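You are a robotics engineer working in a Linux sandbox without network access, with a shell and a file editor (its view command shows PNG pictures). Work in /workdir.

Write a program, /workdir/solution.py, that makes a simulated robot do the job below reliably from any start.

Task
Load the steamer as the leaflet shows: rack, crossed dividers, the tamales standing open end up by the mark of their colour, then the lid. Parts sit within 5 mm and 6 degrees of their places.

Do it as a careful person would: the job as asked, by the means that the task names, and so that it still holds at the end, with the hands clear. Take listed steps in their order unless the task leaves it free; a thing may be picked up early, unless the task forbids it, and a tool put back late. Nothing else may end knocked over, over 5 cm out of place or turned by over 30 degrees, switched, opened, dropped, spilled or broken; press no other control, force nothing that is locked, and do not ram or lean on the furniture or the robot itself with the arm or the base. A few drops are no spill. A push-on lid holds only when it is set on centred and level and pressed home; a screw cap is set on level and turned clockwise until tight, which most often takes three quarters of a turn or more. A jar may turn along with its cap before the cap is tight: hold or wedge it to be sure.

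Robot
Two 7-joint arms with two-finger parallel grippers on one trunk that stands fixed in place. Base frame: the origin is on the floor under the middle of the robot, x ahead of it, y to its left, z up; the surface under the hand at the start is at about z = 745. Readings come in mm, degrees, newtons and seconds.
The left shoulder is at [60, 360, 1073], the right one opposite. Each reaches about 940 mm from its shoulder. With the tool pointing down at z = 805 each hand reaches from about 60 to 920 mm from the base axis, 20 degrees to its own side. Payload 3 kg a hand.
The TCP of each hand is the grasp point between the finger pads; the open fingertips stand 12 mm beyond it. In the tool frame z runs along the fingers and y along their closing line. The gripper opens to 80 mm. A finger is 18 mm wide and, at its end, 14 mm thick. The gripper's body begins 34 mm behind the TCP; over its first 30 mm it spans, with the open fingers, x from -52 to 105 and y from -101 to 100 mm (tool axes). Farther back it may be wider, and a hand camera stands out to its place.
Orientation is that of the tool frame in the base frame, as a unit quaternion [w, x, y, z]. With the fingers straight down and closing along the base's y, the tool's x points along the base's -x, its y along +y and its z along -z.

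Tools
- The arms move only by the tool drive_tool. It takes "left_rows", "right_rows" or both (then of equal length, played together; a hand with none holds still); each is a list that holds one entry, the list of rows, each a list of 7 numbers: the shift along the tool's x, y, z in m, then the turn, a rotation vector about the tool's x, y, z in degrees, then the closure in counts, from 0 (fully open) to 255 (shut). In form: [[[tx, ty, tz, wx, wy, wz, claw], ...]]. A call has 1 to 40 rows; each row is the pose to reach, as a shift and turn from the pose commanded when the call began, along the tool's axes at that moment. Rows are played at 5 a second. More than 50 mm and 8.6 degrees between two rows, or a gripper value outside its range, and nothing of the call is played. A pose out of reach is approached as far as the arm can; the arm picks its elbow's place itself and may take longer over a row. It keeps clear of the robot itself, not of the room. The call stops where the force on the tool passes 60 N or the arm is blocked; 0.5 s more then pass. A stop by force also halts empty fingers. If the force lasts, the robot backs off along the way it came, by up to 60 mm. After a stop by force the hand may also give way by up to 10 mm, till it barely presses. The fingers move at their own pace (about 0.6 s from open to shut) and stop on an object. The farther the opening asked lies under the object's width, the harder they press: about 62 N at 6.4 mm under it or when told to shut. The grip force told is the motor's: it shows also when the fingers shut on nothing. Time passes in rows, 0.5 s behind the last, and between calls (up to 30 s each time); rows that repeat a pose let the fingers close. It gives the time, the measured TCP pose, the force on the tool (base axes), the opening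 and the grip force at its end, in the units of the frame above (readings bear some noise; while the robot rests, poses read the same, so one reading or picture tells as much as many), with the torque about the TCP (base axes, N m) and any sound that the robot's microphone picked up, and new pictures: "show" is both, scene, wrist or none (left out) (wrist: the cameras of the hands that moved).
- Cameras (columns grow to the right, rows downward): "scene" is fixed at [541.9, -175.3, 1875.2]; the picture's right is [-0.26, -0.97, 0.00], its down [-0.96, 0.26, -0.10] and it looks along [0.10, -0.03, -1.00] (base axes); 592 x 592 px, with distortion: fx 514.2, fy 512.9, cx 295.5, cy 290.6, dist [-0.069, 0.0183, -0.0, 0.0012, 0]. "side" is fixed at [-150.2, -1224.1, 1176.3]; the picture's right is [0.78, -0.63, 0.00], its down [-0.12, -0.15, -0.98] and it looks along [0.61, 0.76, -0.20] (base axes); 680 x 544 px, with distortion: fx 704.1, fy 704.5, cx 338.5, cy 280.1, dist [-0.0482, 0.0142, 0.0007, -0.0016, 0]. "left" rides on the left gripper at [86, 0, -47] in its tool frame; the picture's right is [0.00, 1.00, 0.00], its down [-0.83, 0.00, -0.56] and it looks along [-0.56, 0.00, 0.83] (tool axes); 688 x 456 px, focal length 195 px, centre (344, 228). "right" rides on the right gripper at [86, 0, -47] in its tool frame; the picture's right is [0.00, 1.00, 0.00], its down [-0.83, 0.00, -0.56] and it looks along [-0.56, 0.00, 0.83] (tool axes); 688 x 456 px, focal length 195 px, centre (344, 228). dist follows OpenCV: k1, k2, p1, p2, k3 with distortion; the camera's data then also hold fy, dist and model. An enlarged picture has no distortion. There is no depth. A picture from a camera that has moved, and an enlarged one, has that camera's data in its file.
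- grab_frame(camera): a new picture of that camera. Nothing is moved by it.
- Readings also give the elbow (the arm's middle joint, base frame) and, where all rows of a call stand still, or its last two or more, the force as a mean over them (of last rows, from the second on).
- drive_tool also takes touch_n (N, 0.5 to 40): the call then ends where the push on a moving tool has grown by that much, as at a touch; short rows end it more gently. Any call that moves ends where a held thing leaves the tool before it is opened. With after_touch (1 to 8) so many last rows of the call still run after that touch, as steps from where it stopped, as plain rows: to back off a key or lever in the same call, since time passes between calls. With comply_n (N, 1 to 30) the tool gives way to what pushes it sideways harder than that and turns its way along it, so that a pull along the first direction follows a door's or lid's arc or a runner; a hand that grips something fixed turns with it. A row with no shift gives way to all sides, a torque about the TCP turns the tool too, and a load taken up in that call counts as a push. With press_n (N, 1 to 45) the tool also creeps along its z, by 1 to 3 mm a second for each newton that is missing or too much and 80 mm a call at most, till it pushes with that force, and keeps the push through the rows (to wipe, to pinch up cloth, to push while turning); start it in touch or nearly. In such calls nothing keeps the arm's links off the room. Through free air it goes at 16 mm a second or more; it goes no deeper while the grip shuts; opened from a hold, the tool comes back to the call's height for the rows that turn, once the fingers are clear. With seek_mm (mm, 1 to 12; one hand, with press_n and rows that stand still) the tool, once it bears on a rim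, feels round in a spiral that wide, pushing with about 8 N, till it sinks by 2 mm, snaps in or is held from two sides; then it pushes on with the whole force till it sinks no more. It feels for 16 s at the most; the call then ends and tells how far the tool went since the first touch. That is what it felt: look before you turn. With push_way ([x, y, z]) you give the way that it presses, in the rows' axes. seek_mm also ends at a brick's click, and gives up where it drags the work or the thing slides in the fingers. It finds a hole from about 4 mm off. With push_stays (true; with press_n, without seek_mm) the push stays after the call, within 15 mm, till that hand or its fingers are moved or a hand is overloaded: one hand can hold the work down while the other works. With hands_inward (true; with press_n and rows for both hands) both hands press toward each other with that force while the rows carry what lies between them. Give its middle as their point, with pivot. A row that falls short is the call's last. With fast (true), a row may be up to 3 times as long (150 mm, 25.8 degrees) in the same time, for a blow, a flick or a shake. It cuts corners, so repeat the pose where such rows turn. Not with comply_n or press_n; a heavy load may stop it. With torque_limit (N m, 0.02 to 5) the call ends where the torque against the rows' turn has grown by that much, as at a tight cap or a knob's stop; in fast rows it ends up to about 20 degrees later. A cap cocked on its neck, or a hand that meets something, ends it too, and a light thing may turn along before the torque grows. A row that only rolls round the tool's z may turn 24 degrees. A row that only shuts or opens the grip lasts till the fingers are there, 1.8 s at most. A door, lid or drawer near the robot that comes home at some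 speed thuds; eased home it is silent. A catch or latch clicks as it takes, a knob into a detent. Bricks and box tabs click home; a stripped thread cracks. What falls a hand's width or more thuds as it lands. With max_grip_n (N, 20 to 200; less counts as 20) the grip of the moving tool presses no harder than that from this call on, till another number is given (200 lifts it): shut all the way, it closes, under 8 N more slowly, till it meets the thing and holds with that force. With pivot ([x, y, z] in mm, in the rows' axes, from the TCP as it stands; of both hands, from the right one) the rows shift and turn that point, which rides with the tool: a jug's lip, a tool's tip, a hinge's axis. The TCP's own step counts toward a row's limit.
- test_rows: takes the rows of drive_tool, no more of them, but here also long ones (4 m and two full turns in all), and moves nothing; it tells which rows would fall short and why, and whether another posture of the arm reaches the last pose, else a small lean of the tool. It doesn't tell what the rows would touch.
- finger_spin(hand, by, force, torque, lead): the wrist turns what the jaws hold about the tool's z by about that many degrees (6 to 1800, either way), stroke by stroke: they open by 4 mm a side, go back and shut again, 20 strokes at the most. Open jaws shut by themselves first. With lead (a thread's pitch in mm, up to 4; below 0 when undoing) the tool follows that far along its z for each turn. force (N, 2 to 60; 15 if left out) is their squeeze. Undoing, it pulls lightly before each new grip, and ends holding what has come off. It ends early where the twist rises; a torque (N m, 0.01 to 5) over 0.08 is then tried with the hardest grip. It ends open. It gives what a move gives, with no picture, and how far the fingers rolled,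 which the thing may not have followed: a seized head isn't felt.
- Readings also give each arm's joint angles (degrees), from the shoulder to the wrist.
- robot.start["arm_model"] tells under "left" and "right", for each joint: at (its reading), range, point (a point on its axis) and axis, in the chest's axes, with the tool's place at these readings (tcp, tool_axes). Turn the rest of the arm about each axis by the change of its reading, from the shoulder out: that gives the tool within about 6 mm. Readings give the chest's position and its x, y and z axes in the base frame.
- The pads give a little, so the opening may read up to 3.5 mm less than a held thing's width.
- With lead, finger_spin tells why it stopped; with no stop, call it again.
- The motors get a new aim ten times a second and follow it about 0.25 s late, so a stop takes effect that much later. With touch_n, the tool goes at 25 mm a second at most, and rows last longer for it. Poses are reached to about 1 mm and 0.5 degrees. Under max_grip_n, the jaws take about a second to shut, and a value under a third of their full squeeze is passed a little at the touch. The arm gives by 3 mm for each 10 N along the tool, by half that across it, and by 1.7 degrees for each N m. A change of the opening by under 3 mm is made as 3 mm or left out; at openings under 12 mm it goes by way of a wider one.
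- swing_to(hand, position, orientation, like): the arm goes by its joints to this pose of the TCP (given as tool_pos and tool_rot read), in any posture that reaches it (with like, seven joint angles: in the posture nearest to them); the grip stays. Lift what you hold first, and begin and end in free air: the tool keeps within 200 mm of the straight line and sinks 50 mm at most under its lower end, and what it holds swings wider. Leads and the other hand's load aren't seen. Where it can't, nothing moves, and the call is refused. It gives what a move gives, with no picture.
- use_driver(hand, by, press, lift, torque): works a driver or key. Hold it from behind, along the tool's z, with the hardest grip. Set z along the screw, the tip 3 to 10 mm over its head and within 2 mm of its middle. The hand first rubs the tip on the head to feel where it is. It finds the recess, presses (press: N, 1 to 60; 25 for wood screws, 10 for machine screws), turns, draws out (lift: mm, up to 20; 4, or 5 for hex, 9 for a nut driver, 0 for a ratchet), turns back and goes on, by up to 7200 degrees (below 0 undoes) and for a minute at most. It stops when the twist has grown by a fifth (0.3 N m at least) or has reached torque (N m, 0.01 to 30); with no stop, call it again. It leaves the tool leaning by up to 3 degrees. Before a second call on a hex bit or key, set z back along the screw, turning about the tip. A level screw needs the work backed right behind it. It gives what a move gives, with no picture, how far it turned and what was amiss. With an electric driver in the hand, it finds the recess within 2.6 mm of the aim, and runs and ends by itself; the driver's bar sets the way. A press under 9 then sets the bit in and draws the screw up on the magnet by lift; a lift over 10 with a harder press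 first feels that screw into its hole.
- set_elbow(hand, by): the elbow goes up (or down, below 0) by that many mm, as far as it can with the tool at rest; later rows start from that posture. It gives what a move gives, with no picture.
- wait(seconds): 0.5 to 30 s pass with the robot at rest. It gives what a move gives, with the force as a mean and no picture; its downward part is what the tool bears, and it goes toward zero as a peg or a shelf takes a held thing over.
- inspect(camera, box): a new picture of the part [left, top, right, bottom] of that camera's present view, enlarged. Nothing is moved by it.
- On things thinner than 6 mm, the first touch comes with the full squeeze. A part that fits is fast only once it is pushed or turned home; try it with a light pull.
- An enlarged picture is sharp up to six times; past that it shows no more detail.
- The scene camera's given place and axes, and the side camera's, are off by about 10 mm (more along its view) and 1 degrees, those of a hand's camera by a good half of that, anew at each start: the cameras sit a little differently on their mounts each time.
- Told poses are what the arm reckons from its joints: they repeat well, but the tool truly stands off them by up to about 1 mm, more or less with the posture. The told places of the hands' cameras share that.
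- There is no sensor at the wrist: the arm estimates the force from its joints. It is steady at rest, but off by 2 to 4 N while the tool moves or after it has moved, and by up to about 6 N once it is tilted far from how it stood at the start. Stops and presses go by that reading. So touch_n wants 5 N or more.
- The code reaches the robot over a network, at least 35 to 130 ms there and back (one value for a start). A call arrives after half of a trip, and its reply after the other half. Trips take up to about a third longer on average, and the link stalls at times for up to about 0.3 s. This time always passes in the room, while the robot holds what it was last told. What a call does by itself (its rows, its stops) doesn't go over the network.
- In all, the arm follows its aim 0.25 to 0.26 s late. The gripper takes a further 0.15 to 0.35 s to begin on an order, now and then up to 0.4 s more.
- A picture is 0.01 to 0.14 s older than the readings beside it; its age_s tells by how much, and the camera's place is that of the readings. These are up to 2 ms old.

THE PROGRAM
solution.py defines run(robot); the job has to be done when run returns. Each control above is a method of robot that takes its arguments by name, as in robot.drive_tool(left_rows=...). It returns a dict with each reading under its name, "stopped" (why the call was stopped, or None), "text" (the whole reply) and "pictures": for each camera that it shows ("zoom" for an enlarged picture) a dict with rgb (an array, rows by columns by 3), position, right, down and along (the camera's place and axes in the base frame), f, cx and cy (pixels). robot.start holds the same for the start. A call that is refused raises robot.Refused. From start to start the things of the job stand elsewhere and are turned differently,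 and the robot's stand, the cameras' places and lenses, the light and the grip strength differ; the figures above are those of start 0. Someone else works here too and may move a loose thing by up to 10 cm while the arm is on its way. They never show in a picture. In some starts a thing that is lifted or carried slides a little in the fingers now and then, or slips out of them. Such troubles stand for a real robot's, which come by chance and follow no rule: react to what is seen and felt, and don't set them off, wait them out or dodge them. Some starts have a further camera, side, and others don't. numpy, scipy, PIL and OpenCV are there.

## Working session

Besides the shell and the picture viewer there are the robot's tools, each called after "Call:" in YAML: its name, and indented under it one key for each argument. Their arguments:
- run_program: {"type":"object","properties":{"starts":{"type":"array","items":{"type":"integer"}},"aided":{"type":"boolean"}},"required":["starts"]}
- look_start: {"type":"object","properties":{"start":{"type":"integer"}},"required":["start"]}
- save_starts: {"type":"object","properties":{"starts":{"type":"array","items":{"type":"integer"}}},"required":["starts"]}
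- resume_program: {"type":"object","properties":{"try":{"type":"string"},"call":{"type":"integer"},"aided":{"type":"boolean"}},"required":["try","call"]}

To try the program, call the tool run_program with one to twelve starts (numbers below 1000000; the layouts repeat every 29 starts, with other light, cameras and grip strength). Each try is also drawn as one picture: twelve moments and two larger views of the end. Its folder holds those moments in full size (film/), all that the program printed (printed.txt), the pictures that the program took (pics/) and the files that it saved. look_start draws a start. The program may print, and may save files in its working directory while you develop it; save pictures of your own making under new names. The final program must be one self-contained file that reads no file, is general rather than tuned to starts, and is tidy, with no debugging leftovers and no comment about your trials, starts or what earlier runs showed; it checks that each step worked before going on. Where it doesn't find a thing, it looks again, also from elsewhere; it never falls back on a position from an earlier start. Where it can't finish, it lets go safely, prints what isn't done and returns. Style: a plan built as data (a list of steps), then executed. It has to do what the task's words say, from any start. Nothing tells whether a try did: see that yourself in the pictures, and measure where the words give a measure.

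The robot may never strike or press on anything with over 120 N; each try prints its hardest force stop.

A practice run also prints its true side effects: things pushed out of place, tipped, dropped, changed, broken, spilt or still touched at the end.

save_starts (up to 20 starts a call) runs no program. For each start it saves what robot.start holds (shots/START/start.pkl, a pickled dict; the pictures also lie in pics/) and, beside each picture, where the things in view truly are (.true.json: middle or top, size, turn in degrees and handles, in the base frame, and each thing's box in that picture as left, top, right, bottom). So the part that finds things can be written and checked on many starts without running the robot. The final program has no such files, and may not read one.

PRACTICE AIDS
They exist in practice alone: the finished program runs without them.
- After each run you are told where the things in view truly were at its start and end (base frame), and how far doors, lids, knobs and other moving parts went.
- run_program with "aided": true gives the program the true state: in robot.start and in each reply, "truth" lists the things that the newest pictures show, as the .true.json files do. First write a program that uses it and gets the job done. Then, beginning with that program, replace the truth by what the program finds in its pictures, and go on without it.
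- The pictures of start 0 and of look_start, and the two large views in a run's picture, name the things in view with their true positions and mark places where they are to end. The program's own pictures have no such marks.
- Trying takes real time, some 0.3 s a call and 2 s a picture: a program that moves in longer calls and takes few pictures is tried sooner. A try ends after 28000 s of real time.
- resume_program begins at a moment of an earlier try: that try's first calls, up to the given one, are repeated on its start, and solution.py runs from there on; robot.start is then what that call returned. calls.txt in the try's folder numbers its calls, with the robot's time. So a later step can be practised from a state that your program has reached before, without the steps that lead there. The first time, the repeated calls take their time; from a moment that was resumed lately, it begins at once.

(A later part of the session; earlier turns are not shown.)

```bash
cd /workdir && for s in 61 90 32; do echo $s; grep -E "^[0-5] [0-9.]+ [0-9.]+ -?[0-9.]+ [0-9.]+/" runs/027_start$s/log.txt | awk '{if($1!=p)printf "\n"; p=$1; printf "%s+%d %s %s | ", $2,$3,$4,$5}'; echo; done
```

```text
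61
27.0+4 -0.5 26.9/0.4 | 26.5+4 -0.1 26.9/0.4 | 26.0+4 0.4 25.2/6.3 | 26.0+14 0.7 25.2/6.9 | 26.0+14 -0.4 21.8/23.0 | 
27.0+4 -0.2 27.2/0.3 | 26.5+4 -0.7 26.5/1.3 | 26.0+4 -0.4 26.2/2.7S | 
27.0+4 -0.5 27.2/0.1 | 26.5+14 0.4 26.5/1.4 | 26.0+4 -0.1 25.2/6.6 | 26.0+14 0.3 25.2/5.6 | 26.0+14 0.4 25.2/6.1 | 26.0+14 -0.1 25.2/6.5 | 26.0+14 0.5 25.2/6.7S | 
27.0+4 0.3 27.2/0.2 | 26.5+4 -0.0 26.5/1.8 | 26.0+4 0.1 26.2/2.2S | 
27.0+14 -0.2 27.2/0.5 | 26.5+4 0.3 26.5/2.1S | 
27.0+4 0.2 26.9/0.5 | 26.5+4 0.5 25.2/5.2 | 26.5+14 -0.3 26.5/1.3 | 26.5+14 -0.3 25.2/6.2 | 26.5+4 -0.7 26.5/1.5 | 26.5+4 -0.4 25.2/5.2 | 26.5+14 -0.0 26.5/1.9 | 26.5+4 -0.7 25.2/5.6 | 26.5+14 -0.6 26.9/1.5 | 26.5+4 -0.7 25.2/5.6 | 26.5+14 -0.0 26.5/1.1 | 26.5+14 0.1 26.2/0.1 | 
90
27.0+4 -0.5 26.7/1.6 | 26.5+14 0.1 25.3/7.1 | 26.5+4 -0.5 26.6/1.2S | 
27.0+14 -0.2 26.7/1.5 | 26.5+14 0.2 25.3/7.5 | 26.5+14 -0.4 26.7/2.1 | 26.5+14 0.3 25.3/7.5 | 26.5+4 -0.6 26.6/1.3S | 
27.0+14 -0.1 26.7/0.3 | 26.5+14 -0.5 25.3/7.1 | 26.5+14 -0.6 26.6/1.9S | 
27.0+14 0.9 26.7/2.2 | 26.5+14 -0.3 25.3/6.8 | 26.5+4 -0.2 26.7/1.9 | 26.5+14 -0.1 25.3/7.7 | 26.5+4 0.0 26.7/1.9 | 26.5+14 -0.8 25.3/7.6 | 26.5+4 0.4 20.2/20.9S | 
27.0+14 0.1 27.4/0.4 | 26.5+14 -0.5 26.5/0.0 | 26.0+14 0.2 26.5/0.0 | 25.5+4 -0.1 25.3/0.1 | 25.0+14 -0.1 25.3/0.2 | 24.5+14 -0.0 24.5/0.3 | 24.0+4 -0.0 24.5/0.2 | 23.5+14 0.3 23.5/0.6 | 23.0+4 -0.4 22.7/2.0 | 22.5+4 -0.3 21.3/7.5 | 22.5+4 -0.5 22.5/1.8 | 22.5+14 -0.5 21.3/8.1 | 22.5+14 -0.0 22.7/1.9 | 22.5+14 0.2 21.4/7.8 | 22.5+4 -0.1 22.7/1.8 | 22.5+4 -0.0 21.4/8.3 | 22.5+4 0.2 22.7/2.0 | 22.5+14 -0.8 21.3/7.8 | 22.5+4 -0.2 22.5/2.3S | 
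27.0+14 -0.3 26.9/1.6 | 26.5+14 -0.5 25.3/7.7 | 26.5+4 0.7 26.7/1.8 | 26.5+4 0.1 26.3/0.1 | 
32
27.0+14 -0.1 27.3/0.0 | 26.5+4 0.3 26.4/1.3 | 26.0+14 0.6 25.1/6.9 | 26.0+4 -0.2 25.1/7.2 | 26.0+4 -0.3 25.1/7.6 | 26.0+4 -0.2 25.1/7.6 | 26.0+4 1.0 25.1/7.3 | 
27.0+4 0.2 27.3/0.6 | 26.5+4 -0.6 26.7/1.4 | 26.0+4 -0.4 26.4/3.2 | 26.0+4 -0.3 25.4/7.4S | 
27.0+4 0.1 27.3/0.4 | 26.5+4 0.0 26.4/1.2 | 26.0+14 -0.7 26.0/2.8S | 
27.0+14 0.5 27.3/0.8 | 26.5+14 0.2 26.7/2.3 | 26.5+4 0.5 25.4/6.9 | 26.5+14 0.2 26.7/1.6 | 26.5+14 0.5 25.7/6.9 | 26.5+14 0.4 25.4/6.8 | 26.5+4 -0.2 26.7/1.4 | 26.5+4 0.1 25.4/6.6 | 26.5+14 -0.7 26.7/1.7 | 26.5+4 0.1 25.4/7.3 | 26.5+14 -0.4 26.7/1.9 | 26.5+14 0.2 25.4/6.9 | 26.5+4 0.3 26.7/1.6 | 26.5+14 -0.3 25.4/6.5 | 26.5+4 -0.6 25.7/6.6 | 26.5+4 -0.4 25.4/6.8 | 26.5+14 -0.3 26.7/2.4 | 26.5+4 -0.1 25.4/6.5 | 26.5+4 0.8 26.4/0.1 | 
27.0+4 -0.3 27.6/0.8 | 26.5+14 -1.0 26.7/1.6 | 26.0+14 0.4 26.4/3.3 | 26.0+14 -0.3 25.1/7.3 | 26.0+14 -0.2 25.1/7.1 | 26.0+4 0.6 25.4/6.8S | 
27.0+14 0.0 27.3/0.0 | 26.5+4 -0.3 26.7/1.8 | 26.0+14 -0.3 26.4/3.0 | 26.0+4 0.7 25.4/6.6S | 
```

```bash
cd /workdir; ls; wc -l src/* dev/*; cat build.sh; cat src/00_header.py src/10_geometry.py src/20_things.py
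```

```text
build.sh
dev
mont.py
pics
runs
shots
solution.py
src
start0
v
   21 src/00_header.py
   98 src/10_geometry.py
  158 src/20_things.py
  227 src/30_planner.py
  111 src/40_arm.py
   60 src/50_view.py
  188 src/80_job.py
   53 dev/base0.py
   19 dev/dbg_lean.py
   24 dev/e1.py
   34 dev/e2.py
   28 dev/e3.py
    8 dev/ed.py
   39 dev/fake.py
   23 dev/layouts.py
   20 dev/lib.py
   46 dev/log.py
   18 dev/moves.py
   27 dev/plan_all.py
   41 dev/room.py
   19 dev/s1.py
   61 dev/stub.py
    8 dev/t.py
   22 dev/truthworld.py
 1353 total
#!/bin/bash
# build.sh stub | dev | final
cd /workdir
case $1 in
stub) cat src/[0-5]*.py dev/truthworld.py dev/stub.py src/80_job.py dev/log.py > solution.py;;
dev) cat src/*.py dev/log.py $2 > solution.py;;
final) cat src/*.py > solution.py;;
esac
python3 -c "import ast;ast.parse(open('solution.py').read())"; wc -l solution.py
"""Load the tamal steamer: rack, crossed dividers, twelve tamales and the lid.

The plan is a list of steps (make_plan). Each step looks at its thing, chooses
an arm and a grasp that keep clear of everything else, carries the thing, and
looks again to see that it sits where it should.
"""
from collections import namedtuple

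import cv2
import numpy as np
from numpy.linalg import inv, norm
from scipy.optimize import least_squares
from scipy.spatial.transform import Rotation


class Setback(Exception):
    """Something did not go as planned: look again and try anew."""


class GiveUp(Exception):
    """The step cannot be done."""


# ---------------------------------------------------------------------------
# Poses (4 x 4 matrices) and shapes, in mm and degrees
# ---------------------------------------------------------------------------

UP = np.array([0.0, 0.0, 1.0])


def shift(x=0.0, y=0.0, z=0.0):
    pose = np.eye(4)
    pose[:3, 3] = x, y, z
    return pose


def turn(x=0.0, y=0.0, z=0.0):
    """The turn by a rotation vector."""
    pose = np.eye(4)
    pose[:3, :3] = cv2.Rodrigues(np.radians([x, y, z]))[0]
    return pose


def turn_of(pose):
    return Rotation.from_matrix(pose[:3, :3]).as_rotvec(degrees=True)


def place_of(poses):
    return poses[..., :3, 3]


def lean_of(poses):
    """The angle between a pose's z axis and the vertical."""
    return np.degrees(np.arccos(np.clip(poses[..., 2, 2], -1, 1)))


def heading(vector):
    return np.degrees(np.arctan2(vector[1], vector[0]))


def raised(poses, by):
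    return shift(z=by) @ poses


def moved_to(pose, place):
    return shift(*(np.asarray(place) - place_of(pose))) @ pose


def gap(pose, other):
    return norm(place_of(pose) - place_of(other), axis=-1)


def apply(pose, points):
    return np.asarray(points) @ pose[:3, :3].T + pose[:3, 3]


def dot(vectors, others):
    return np.sum(vectors * others, axis=-1)


def unit(vectors):
    return vectors / np.maximum(norm(vectors, axis=-1, keepdims=True), 1e-9)


def wrapped(angle, middle=0.0):
    return (angle - middle + 180) % 360 - 180 + middle


def grid(*axes):
    """All combinations of the values given, one in a row."""
    return np.stack(np.meshgrid(*axes, indexing="ij"), -1).reshape(-1, len(axes)).astype(float)


def ring(radius, z, angles):
    """Points on level circles about the z axis."""
    angles = np.radians(angles)
    return np.stack(np.broadcast_arrays(radius * np.cos(angles), radius * np.sin(angles), z), -1)


def tool_pose(place, yaw, tilt=0.0):
    """Fingers down, then tilted about their closing line; above 0 the camera's side rises."""
    return shift(*place) @ turn(z=yaw) @ turn(y=180 + tilt)


def signed_distance(beyond):
    return norm(np.maximum(beyond, 0), axis=-1) + np.minimum(beyond.max(-1), 0)


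def box(xs, ys, zs):
    """A solid, as the function that tells how far points are from it."""
    low, high = np.transpose([xs, ys, zs])
    return lambda points: signed_distance(np.maximum(low - points, points - high))


def cylinder(radius, zs, bore=-np.inf):
    def distance(points):
        flat = np.stack([np.hypot(points[:, 0], points[:, 1]), points[:, 2]], -1)
        return signed_distance(np.maximum((bore, zs[0]) - flat, flat - (radius, zs[1])))
    return distance


# ---------------------------------------------------------------------------
# The things. Their proportions are given here; their scale is measured.
# A thing's frame has its origin in the middle of its foot, with z upward.
# ---------------------------------------------------------------------------

FINGERTIP = 12.0

Grasp = namedtuple("Grasp", "hold width cost")  # hold: the tool's pose in the thing's frame


class Thing:
    height = radius = 0.0
    solids = ()
    spins = np.arange(0, 360, 10)  # turns about its axis that leave it the same
    squeeze = 200                  # N at the most
    falls = (0.0,)                 # heights over its place at which it may be let go
    fall_cost = 0.0                # for each mm

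    def __init__(self, name, pose, scale):
        self.name, self.pose, self.scale = name, pose, scale
        self.seat = None           # its pose in the pot's frame, once it is in

    def distance(self, points):
        own = apply(inv(self.pose), points) / self.scale
        return self.scale * np.min([solid(own) for solid in self.solids], axis=0)

    def middle(self, pose):
        return apply(pose, [0, 0, self.scale * self.height / 2])

    def hull(self, margin=0.0):
        """Points round the thing's foot and top."""
        heights = [[-margin], [self.scale * self.height + margin]]
        rims = ring(self.scale * self.radius + margin, heights, range(0, 360, 30))
        return apply(self.pose, rims).reshape(-1, 3)

    def from_above(self, depth, tilt, x=0.0):
        """The hold whose pads cover the top of the thing to this depth."""
        pinch = tool_pose((x, 0, self.scale * self.height - depth / 2), 0, tilt)
        return pinch @ shift(z=depth / 2 * np.cos(np.radians(tilt)) - FINGERTIP)


class Pot(Thing):
    """Its handles lie along x."""
    height, radius = 150.0, 85.5
    solids = (cylinder(85.5, (0, 150), bore=82),
              box((82, 118), (-29, 29), (0, 116)), box((-118, -82), (-29, 29), (0, 116)))
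    marks = {"green": -45, "red": 45, "pink": 135, "yellow": 225}
    shelf = 29.5                   # the height of the rack's plate in it

    def part_seats(self):
        heights_and_turns = {"rack": (3.5, 0), "lower divider": (self.shelf, 90),
                             "upper divider": (self.shelf, 0), "lid": (143, 0)}
        return {name: shift(z=self.scale * z) @ turn(z=yaw)
                for name, (z, yaw) in heights_and_turns.items()}

    def tamal_seats(self, colour):
        """The three seats by a mark: two at the wall, then the inner one."""
        seats = self.scale * np.array([(20.5, 60.5, self.shelf), (60.5, 20.5, self.shelf),
                                       (25.8, 25.8, self.shelf)])
        return [turn(z=self.marks[colour] - 45) @ shift(*seat) for seat in seats]


class Rack(Thing):
    height, radius = 52.0, 75.0
    solids = (cylinder(75, (0, 26)), cylinder(7.5, (0, 52)))
    falls, fall_cost = np.arange(54, 92, 1.5), 1.0  # the hand is wider than the pot

    def grasps(self, pose):
        return [Grasp(self.from_above(9, tilt), 14 * self.scale, 0) for tilt in range(0, 42, 3)]


class Divider(Thing):
    """It stands along x."""
    height, radius = 93.0, 81.0
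    solids = (box((-81, 81), (-1.2, 1.2), (0, 93)),)
    spins = (0, 180)
    falls, fall_cost = (1.0, 3.0, 5.0, 8.0, 12.0, 16.0, 22.0), 0.2

    def grasps(self, pose):
        return [Grasp(self.from_above(13, tilt, x), 2.0, abs(x) / 12)
                for tilt in sorted(range(-20, 35, 5), key=abs) for x in (-13, 13, -26, 26, -40, 40, -54, 54)]


class Lid(Thing):
    height, radius = 42.0, 88.0
    solids = (cylinder(88, (0, 14)), cylinder(55, (0, 24)), cylinder(16, (0, 42)))

    def grasps(self, pose):
        return [Grasp(self.from_above(13, tilt), 30 * self.scale, 0) for tilt in range(0, 36, 4)]


class Tamal(Thing):
    height, radius = 103.0, 16.5
    solids = (cylinder(16.5, (0, 78)), cylinder(14, (0, 91)), cylinder(12.5, (0, 103)))
    squeeze = 20
    falls, fall_cost = (2.0, 3.5, 5.0, 7.0, 9.5, 12.0, 14.0, 17.0), 0.5

    def __init__(self, colour, pose, scale):
        super().__init__(colour + " tamal", pose, scale)
        self.colour = colour

    def grasps(self, pose):
        if lean_of(pose) < 12:
            return [Grasp(self.from_above(10, tilt), 24 * self.scale, 0)
                    for tilt in sorted(range(-25, 40, 5), key=abs)]
        return [Grasp(tool_pose((0, 0, z * self.scale), 0, side * tilt) @ shift(z=-3),
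                      31 * self.scale, 0) for z, tilt, side in grid((46, 58), range(40, 130, 8), (-1, 1))]


class Bench:
    """The work place. Its frame lies on the board between the dividers' stands, x ahead."""
    board = ((-222, 90), (-369, 369), (-9.5, 0))
    table = ((-272, 400), (-433, 433), (-800, -9.5))
    cups = grid((-197, -130), (-311, -244, -177, 177, 244, 311), (0,))
    stands = grid((-55, 55), (-133, 133), (0,))
    furniture = (box((-276, 600), (458, 1200), (-800, 1200)),    # fridge
                 box((-90, 600), (-1200, -437), (-800, 175)),    # counter
                 box((108, 400), (170, 440), (-10, 140)),        # tub
                 box((140, 400), (-260, 260), (-10, 100)),       # leaflet
                 box((190, 400), (-260, 260), (-10, 400)),
                 box((105, 400), (-433, -180), (-10, 60)))       # cloth

    def __init__(self, pose, scale):
        self.pose, self.scale = pose, scale
        self.things = []

    def named(self, name):
        return [thing for thing in self.things if thing.name == name]

    @property
    def pot(self):
        return self.named("pot")[0]

    def at(self, x, y, z=0.0):
        return self.pose @ shift(*self.scale * np.array([x, y, z]))

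    def level(self, height):
        return self.pose[2, 3] + self.scale * height

    def distance(self, points, near, without=(), flat=True):
        """How far points are from all solids (flat: board and table too); exact up to `near`."""
        own = apply(inv(self.pose), points)
        found = np.min([solid(own) for solid in self.furniture], axis=0)
        low = own[:, 2] < 35 + near
        on_board = own[low] / self.scale
        cup, stand = cylinder(23, (0, 22)), box((-12, 12), (-10, 10), (0, 32))
        fixtures = [cup(on_board - at) for at in self.cups]
        fixtures += [stand(on_board - at) for at in self.stands]
        fixtures += [box(*top)(on_board) for top in (self.board, self.table) if flat]
        found[low] = np.minimum(found[low], self.scale * np.min(fixtures, axis=0))
        for thing in self.things:
            if thing not in without:
                extent = self.scale * (thing.radius + thing.height / 2)
                close = norm(points - thing.middle(thing.pose), axis=-1) < extent + near
                found[close] = np.minimum(found[close], thing.distance(points[close]))
        return found
```

```bash
cd /workdir; cat src/30_planner.py src/40_arm.py
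```

```text
# ---------------------------------------------------------------------------
# Choosing arms, grasps and ways. "Room" is a distance from an obstacle or a
# joint's limit, in units of the least that is safe: 1 or more will do.
# ---------------------------------------------------------------------------

SHOULDERS = {"left": np.array([60.0, 360.0, 1073.0]), "right": np.array([60.0, -360.0, 1073.0])}
MIRROR = {"left": -1, "right": 1}  # the way in which an arm's joints count
UPPER_ARM, FOREARM, FOREARM_KINK, WRIST_OFFSET, HAND_LENGTH = 326.6, 392.8, 12.1, 88.0, 207.0
ROLL_MIDDLE, ROLL_RANGE = -45.0, 164.0
AMPLE_ROOM = 5.0
APPROACH_PLAY, RELEASE_PLAY = 16.0, 6.0  # how much wider than the thing the fingers open

Posture = namedtuple("Posture", "room roll balls")
Move = namedtuple("Move", "cost side grasp pick target")


def hand_balls(opening):
    """Balls that cover the hand: x, y, z in the tool's frame, radius and safe distance."""
    def balls(xs, ys, z, radius=0, safe=3):
        return grid(xs, ys, [z], [radius], [safe])

    parts = []
    for z, thickness, count in ((12, 14.5, 6), (3, 14.5, 2), (-6, 14.5, 2), (-12, 18.3, 2),
                                (-18, 22, 2), (-24, 26, 2)):
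        across = opening / 2 + np.linspace(0, thickness, count)
        parts.append(balls(np.linspace(-9, 9, count + 1), np.r_[across, -across], z, safe=1.3))
    for z, half, count in ((-34, 19, 27), (-45, 24, 27), (-70, 29, 9), (-100, 31, 3)):
        parts.append(balls((-half, half), np.linspace(-103, 103, count), z))
    parts += [balls([0], np.linspace(-103, 103, 11), -34), balls((-9, 9), (-103, 103), -34),
              balls((-40, -46, -52), np.linspace(-20, 20, 6), -47), balls([-52], (-20, 0, 20), -84),
              balls([93], [0], -65.5, 20, 4), balls((45, 65), [0], -80, 16, 4),
              balls([0], [0], -130, 48, 6), balls([0], [0], -185, 50, 6),
              balls([0], [0], -240, 52, 6)]
    return np.concatenate(parts)


def posture(side, tools):
    """How the arm stands, elbow up, at each of the tool's poses."""
    shoulder, along = SHOULDERS[side], tools[:, :3, 2]
    back = place_of(tools) - HAND_LENGTH * along
    forearm = unit(unit(back - shoulder) - 0.3 * UP)
    for _ in range(4):
        out = unit(forearm - along * dot(forearm, along)[:, None])
        wrist = back - WRIST_OFFSET * out
        span, line = norm(wrist - shoulder, axis=-1), unit(wrist - shoulder)
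        over = unit(UP - line * line[:, 2:])
        cosine = (FOREARM ** 2 + span ** 2 - UPPER_ARM ** 2) / (2 * FOREARM * span)
        dip = np.arccos(np.clip(cosine, -1, 1))[:, None] + np.radians(FOREARM_KINK)
        forearm = line * np.cos(dip) - over * np.sin(dip)
    hinge, x_axis = np.cross(out, along), tools[:, :3, 0]
    twist = np.degrees(np.arccos(np.clip(dot(hinge, np.cross(over, line)), -1, 1)))
    bend = np.degrees(np.arccos(np.clip(dot(forearm, along), -1, 1)))
    roll = wrapped(heading([-dot(out, x_axis), MIRROR[side] * dot(hinge, x_axis)]), ROLL_MIDDLE)
    room = np.min([(UPPER_ARM + FOREARM - span) / 8, (span - 230) / 20, (120 - twist) / 15,
                   (bend - 9) / 4, (ROLL_RANGE - abs(roll - ROLL_MIDDLE)) / 7], axis=0)
    links = ((wrist, 56), (wrist + 80 * hinge, 50), (wrist + 70 * hinge - 100 * forearm, 42),
             (wrist - 200 * forearm, 62), (wrist - 300 * forearm, 66))
    balls = np.stack([np.c_[at, np.tile([radius, 10], (len(at), 1))] for at, radius in links], 1)
    return Posture(room, roll, balls)


def room_at(bench, side, tools, opening, without=()):
    """The room of arm and hand at each of the tool's poses."""
    room, _, arm = posture(side, tools)
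    hand = hand_balls(opening)
    reached = np.flatnonzero(room > 0.5)
    for first in range(0, len(reached), 200):
        some = reached[first:first + 200]
        balls = np.concatenate([np.tile(hand, (len(some), 1, 1)), arm[some]], axis=1)
        balls[:, :len(hand), :3] = (hand[:, :3] @ tools[some, :3, :3].transpose(0, 2, 1)
                                    + place_of(tools[some])[:, None])
        points, radius, safe = np.split(balls.reshape(-1, 5), [3, 4], axis=1)
        free = bench.distance(points, (radius + AMPLE_ROOM * safe)[:, 0], without)[:, None] - radius
        room[some] = np.minimum(room[some], (free / safe).reshape(len(some), -1).min(axis=1))
    return np.minimum(room, AMPLE_ROOM)


def best_holds(bench, side, thing, poses, hold, opening, clear_level):
    """For each pose of the thing: the cost and the tool's pose of the best way to hold it so.

    The arm also has to reach the height at which the thing's foot is at clear_level.
    """
    spins = np.array([turn(z=angle) for angle in thing.spins])
    tools = (poses[:, None] @ spins @ hold).reshape(-1, 4, 4)
    lifted = tools.copy()
    lifted[:, 2, 3] += np.repeat(np.maximum(clear_level - poses[:, 2, 3], 0), len(spins))
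    handy = (abs(tools[:, 2, 1]) < 0.3) & (lean_of(tools) > 120)
    room = np.where(handy, posture(side, lifted).room, 0)
    fit = room >= 1
    room[fit] = np.minimum(room[fit], room_at(bench, side, tools[fit], opening, [thing]))
    costs = ((180 - lean_of(tools)) / 30) ** 2 + 20 * tools[:, 2, 1] ** 2
    costs = np.where(room >= 1, costs + 6 / np.maximum(room, 1) ** 2, np.inf)
    best = costs.reshape(len(poses), -1).argmin(axis=1) + len(spins) * np.arange(len(poses))
    return costs[best], tools[best]


def best_release(bench, side, thing, targets, grasp):
    """The cost, the target and the tool's pose of the best way to set a held thing down."""
    options = [(cost + thing.fall_cost * fall, pose, raised(pose, fall))
               for pose, cost, falls in targets for fall in falls]
    extra, poses, released = map(np.array, zip(*options))
    costs, tools = best_holds(bench, side, thing, released, grasp.hold,
                              grasp.width + RELEASE_PLAY, bench.level(Pot.height + 10))
    best = np.argmin(costs + extra)
    return costs[best] + extra[best], poses[best], tools[best]


def best_moves(bench, thing, poses, targets):
    """For each pose of the thing, the best move from there to one of the targets."""
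    moves = [Move(np.inf, None, None, None, None)] * len(poses)
    for side in SHOULDERS if targets and len(poses) else ():
        for grasp in thing.grasps(poses[0]):
            costs, picks = best_holds(bench, side, thing, np.array(poses), grasp.hold,
                                      grasp.width + APPROACH_PLAY, bench.level(Tamal.height + 10))
            if any(costs + grasp.cost < [move.cost for move in moves]):
                onward, target, _ = best_release(bench, side, thing, targets, grasp)
                moves = [Move(cost, side, grasp, pick, target) if cost < move.cost else move
                         for move, cost, pick in zip(moves, costs + grasp.cost + onward, picks)]
    return moves


def free_spots(bench, tamal, lying):
    """Poses in which a tamal may be set down on the bare board."""
    spots = [bench.at(x, y) for x, y in grid(range(-195, 30, 27), range(-300, 301, 20))]
    length = tamal.scale * tamal.height
    if lying:
        flat = shift(z=tamal.scale * tamal.radius) @ turn(y=90) @ shift(z=-length / 2)
        spots = [spot @ turn(z=yaw) @ flat for spot in spots[::3] for yaw in range(0, 360, 20)]
    axes = np.array([apply(spot, np.outer(np.linspace(0, length, 6), UP)) for spot in spots])
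    axes[..., 2] = bench.level(24)
    free = bench.distance(axes.reshape(-1, 3), 60, [tamal], flat=False).reshape(len(spots), -1)
    return [spot for spot, least in zip(spots, free.min(axis=1)) if least > 30]


def next_move(bench, thing, place):
    """The move to the thing's place, or, where none does it, to a spot for a new grasp."""
    targets = [(place, 0.0, thing.falls)]
    move = best_moves(bench, thing, [thing.pose], targets)[0]
    for lying in (False, True) if isinstance(thing, Tamal) else ():
        if move.cost == np.inf:
            spots = free_spots(bench, thing, lying)
            onward = best_moves(bench, thing, spots, targets)
            targets = [(spot, then.cost, thing.falls[:1])
                       for spot, then in zip(spots, onward) if then.cost < np.inf]
            move = best_moves(bench, thing, [thing.pose], targets)[0]
    return move


def loading_spot(bench):
    """Where the pot is within reach and lets the hand get at the dividers beside it."""
    pot, start = bench.pot, bench.pot.pose
    options = []
    for x, y in grid((-135, -150, -165), (-30, -15, 0, 15, 30)):
        goal = place_of(bench.at(x, y))
        way = np.linspace(place_of(start), goal, 6)[1:] + [0, 0, 60]
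        if bench.distance(way, 130, [pot], flat=False).min() > 98 * pot.scale:
            pot.pose = moved_to(start, goal)
            parts = [(bench.named(name)[0], seat) for name, seat in pot.part_seats().items()]
            cost = sum(best_moves(bench, part, [part.pose],
                                  [(pot.pose @ seat, 0.0, part.falls)])[0].cost
                       for part, seat in parts if isinstance(part, Divider))
            options.append((cost + (-135 - x) / 12 + (y / 20) ** 2, pot.pose))
    pot.pose = start
    return min(options, key=lambda option: option[0], default=(np.inf, start))[1]


def best_slide(bench, goal):
    """The arm, and its pose on the pot's rim, that draws or pushes the pot straight to a goal."""
    pot = bench.pot
    way = place_of(goal) - place_of(pot.pose)
    rim = shift(83.75 * pot.scale) @ turn(z=90)
    tools = np.array([shift(*place_of(pot.pose)) @ turn(z=heading(way) + behind) @ rim
                      @ turn(z=flip) @ pot.from_above(18, tilt)
                      for behind, tilt, flip in grid((0, 180), (0, 15), (0, 180))])
    options = []
    for side in SHOULDERS:
        room = np.min([room_at(bench, side, by @ tools, 24, [pot])
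                       for by in (shift(), shift(*way), shift(z=60))], axis=0)
        options += [(min(free, 3) - index / 8, side, tool)
                    for index, (free, tool) in enumerate(zip(room, tools)) if free >= 1]
    if not options:
        raise GiveUp("no hand gets at the pot's rim")
    return max(options, key=lambda option: option[0])[1:]


def between(side, start, goal, shares):
    """The tool's poses on a straight way, turning the way round that the wrist allows."""
    ends = []
    for pose, roll in zip((start, goal), posture(side, np.array([start, goal])).roll):
        swing = unit(np.cross(-UP, pose[:3, 2])) * (180 - lean_of(pose))
        yaw = heading(-(turn(*-swing) @ pose)[:3, 0])
        yaw = wrapped(yaw, heading(place_of(pose) - SHOULDERS[side]) - MIRROR[side] * roll)
        ends.append(np.r_[place_of(pose), swing, yaw])
    mixed = ends[0] + np.outer(shares, ends[1] - ends[0])
    return np.array([shift(*m[:3]) @ turn(*m[3:6]) @ tool_pose((0, 0, 0), m[6]) for m in mixed])


def way_up(side, pose, level):
    """Poses that lead straight up to a level, but last toward the shoulder if reach ends."""
    top = raised(pose, max(level - pose[2, 3], 0))
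    inward = unit((SHOULDERS[side] - place_of(top)) * [1, 1, 0])
    tops = np.array([shift(*inward * by) @ top for by in range(0, 61, 6)])
    first = np.argmax(posture(side, tops).room >= 0.9)
    if first == 0:
        return [top]
    return [raised(pose, max(level - 65 - pose[2, 3], 0)), tops[first]]


def way_across(bench, side, start, goal, opening, without):
    """Poses that lead from start to goal, drawn toward the open front where room is short."""
    front = place_of(bench.at(-290, 170 if side == "left" else -100, 300))
    ways = []
    for share in (0, 0.15, 0.3, 0.5, 0.75, 1):
        corners = [start] + [shift(*share * (front - place_of(pose))) @ pose
                             for pose in (start, goal) if share] + [goal]
        poses = np.concatenate([between(side, a, b, np.linspace(0, 1, 20))
                                for a, b in zip(corners, corners[1:])])
        room = room_at(bench, side, poses, opening, without)
        if room.min() >= min(room[0], room[-1], 2.5) - 0.2:
            return corners[1:]
        ways.append((room.min(), corners[1:]))
    room, way = max(ways, key=lambda option: option[0])
    if room < 0.5:
        raise Setback("the arm has no free way")
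    return way


# ---------------------------------------------------------------------------
# The arms
# ---------------------------------------------------------------------------

class Arm:
    def __init__(self, robot, side):
        self.robot, self.side = robot, side
        self.held = self.hold = None  # the thing in the hand, and the tool's pose in its frame
        self.read(robot.start)
        self.aim, self.opening = self.pose, self.width  # as asked; pose and width as measured
        self.parked = False

    def read(self, reply):
        w, x, y, z = reply[self.side + "_tool_rot"]
        self.pose = shift(*reply[self.side + "_tool_pos"])
        self.pose[:3, :3] = Rotation.from_quat([x, y, z, w]).as_matrix()
        self.width = reply[self.side + "_gripper_width"]
        self.elbow = np.array(reply[self.side + "_elbow"])
        if self.held:
            self.held.pose = self.pose @ inv(self.hold)

    def drive(self, poses, **options):
        """Play the poses as rows; tell whether they ran to their end."""
        claw = float(np.clip(255 * (1 - self.opening / 80), 0, 255))
        rows = [[*(place_of(step) / 1000).round(7).tolist(), *turn_of(step).round(4).tolist(), claw]
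                for step in inv(self.aim) @ np.array(poses)]
        reply = self.robot.drive_tool(**{self.side + "_rows": [rows]}, **options)
        self.read(reply)
        self.aim = moved_to(poses[-1], place_of(self.pose)) if reply["stopped"] else poses[-1]
        self.parked = False
        return not reply["stopped"]

    def try_go(self, goal, pace=45.0, **options):
        """Go straight to a pose, easing in and out, by `pace` mm a row at the most."""
        way = between(self.side, self.aim, goal, np.linspace(0, 1, 21))
        angle = 20 * max(norm(turn_of(step)) for step in inv(way[:-1]) @ way[1:])
        length = gap(self.aim, goal)
        count = int(max(1.5 * length / pace, 1.5 * angle / 8.2, np.sqrt(length / 3))) + 1
        if count > 40:
            return self.try_go(way[10], pace, **options) and self.try_go(goal, pace, **options)
        shares = np.arange(1, count + 1) / count
        done = self.drive(between(self.side, self.aim, goal, shares ** 2 * (3 - 2 * shares)), **options)
        # Rows start from the robot's own aim, which is not told: let the readings correct ours.
        miss = inv(self.aim) @ self.pose
        trust = 1.0 if norm(place_of(miss)) > 5 or norm(turn_of(miss)) > 2 else 0.25
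        self.aim = self.aim @ shift(*trust * place_of(miss)) @ turn(*trust * turn_of(miss))
        return done

    def go(self, *goals, **options):
        for goal in goals:
            if not self.try_go(goal, **options):
                raise Setback("the %s hand met something" % self.side)
            if gap(self.pose, goal) > 8:
                raise Setback("the %s hand fell short" % self.side)

    def settle(self, goal, within=0.5, **options):
        """Go to a pose until the tool, and what it holds, stand right over their places."""
        points = apply(inv(self.pose), self.held.hull()) if self.held else np.zeros((1, 3))
        for attempt in range(6):
            self.go(raised(goal, 0.6 * (attempt % 2)), **options)
            if norm((apply(self.pose, points) - apply(goal, points))[:, :2], axis=1).max() < within:
                return
            within += 0.05

    def open_to(self, width):
        if abs(width - self.opening) >= 3:
            self.opening = width
            self.drive([self.aim])

    def grip(self, squeeze):
        self.opening = 0
        self.drive([self.aim] * 2, max_grip_n=squeeze)

    def release(self):
        self.held = None
        self.open_to(self.width + RELEASE_PLAY)

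    def lift_elbow(self):
        """Bring the elbow back up where it has swung aside."""
        shoulder = SHOULDERS[self.side]
        wrist = posture(self.side, self.pose[None]).balls[0, 0, :3]
        line = unit(wrist - shoulder)
        out = self.elbow - shoulder - line * dot(self.elbow - shoulder, line)
        top = unit(UP - line * line[2]) * norm(out)
        if norm(top - out) > 90:
            self.read(self.robot.set_elbow(hand=self.side, by=float(top[2] - out[2])))

    def travel_level(self, bench, pose):
        """The height of the tool at which it and its load pass over everything on the bench."""
        balls = hand_balls(self.width)
        lowest = np.min(apply(pose, balls[:, :3])[:, 2] - balls[:, 3])
        if self.held:
            lowest = min(lowest, apply(pose @ inv(self.pose), self.held.hull())[:, 2].min())
        return bench.level(Pot.height + 22) + pose[2, 3] - lowest

    def rise(self, bench):
        level = self.travel_level(bench, self.aim)
        if level > self.aim[2, 3] + 3:
            self.go(*way_up(self.side, self.aim, level), pace=30)

    def travel(self, bench, goal):
        """Go up, across and straight down to a pose."""
        self.rise(bench)
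        *down, over = way_up(self.side, goal, self.travel_level(bench, goal))
        for corner in way_across(bench, self.side, self.aim, over, self.width, [self.held]):
            self.go(corner)
            self.lift_elbow()
        if gap(over, goal) > 0.5:
            self.go(*down, goal, pace=25)
```

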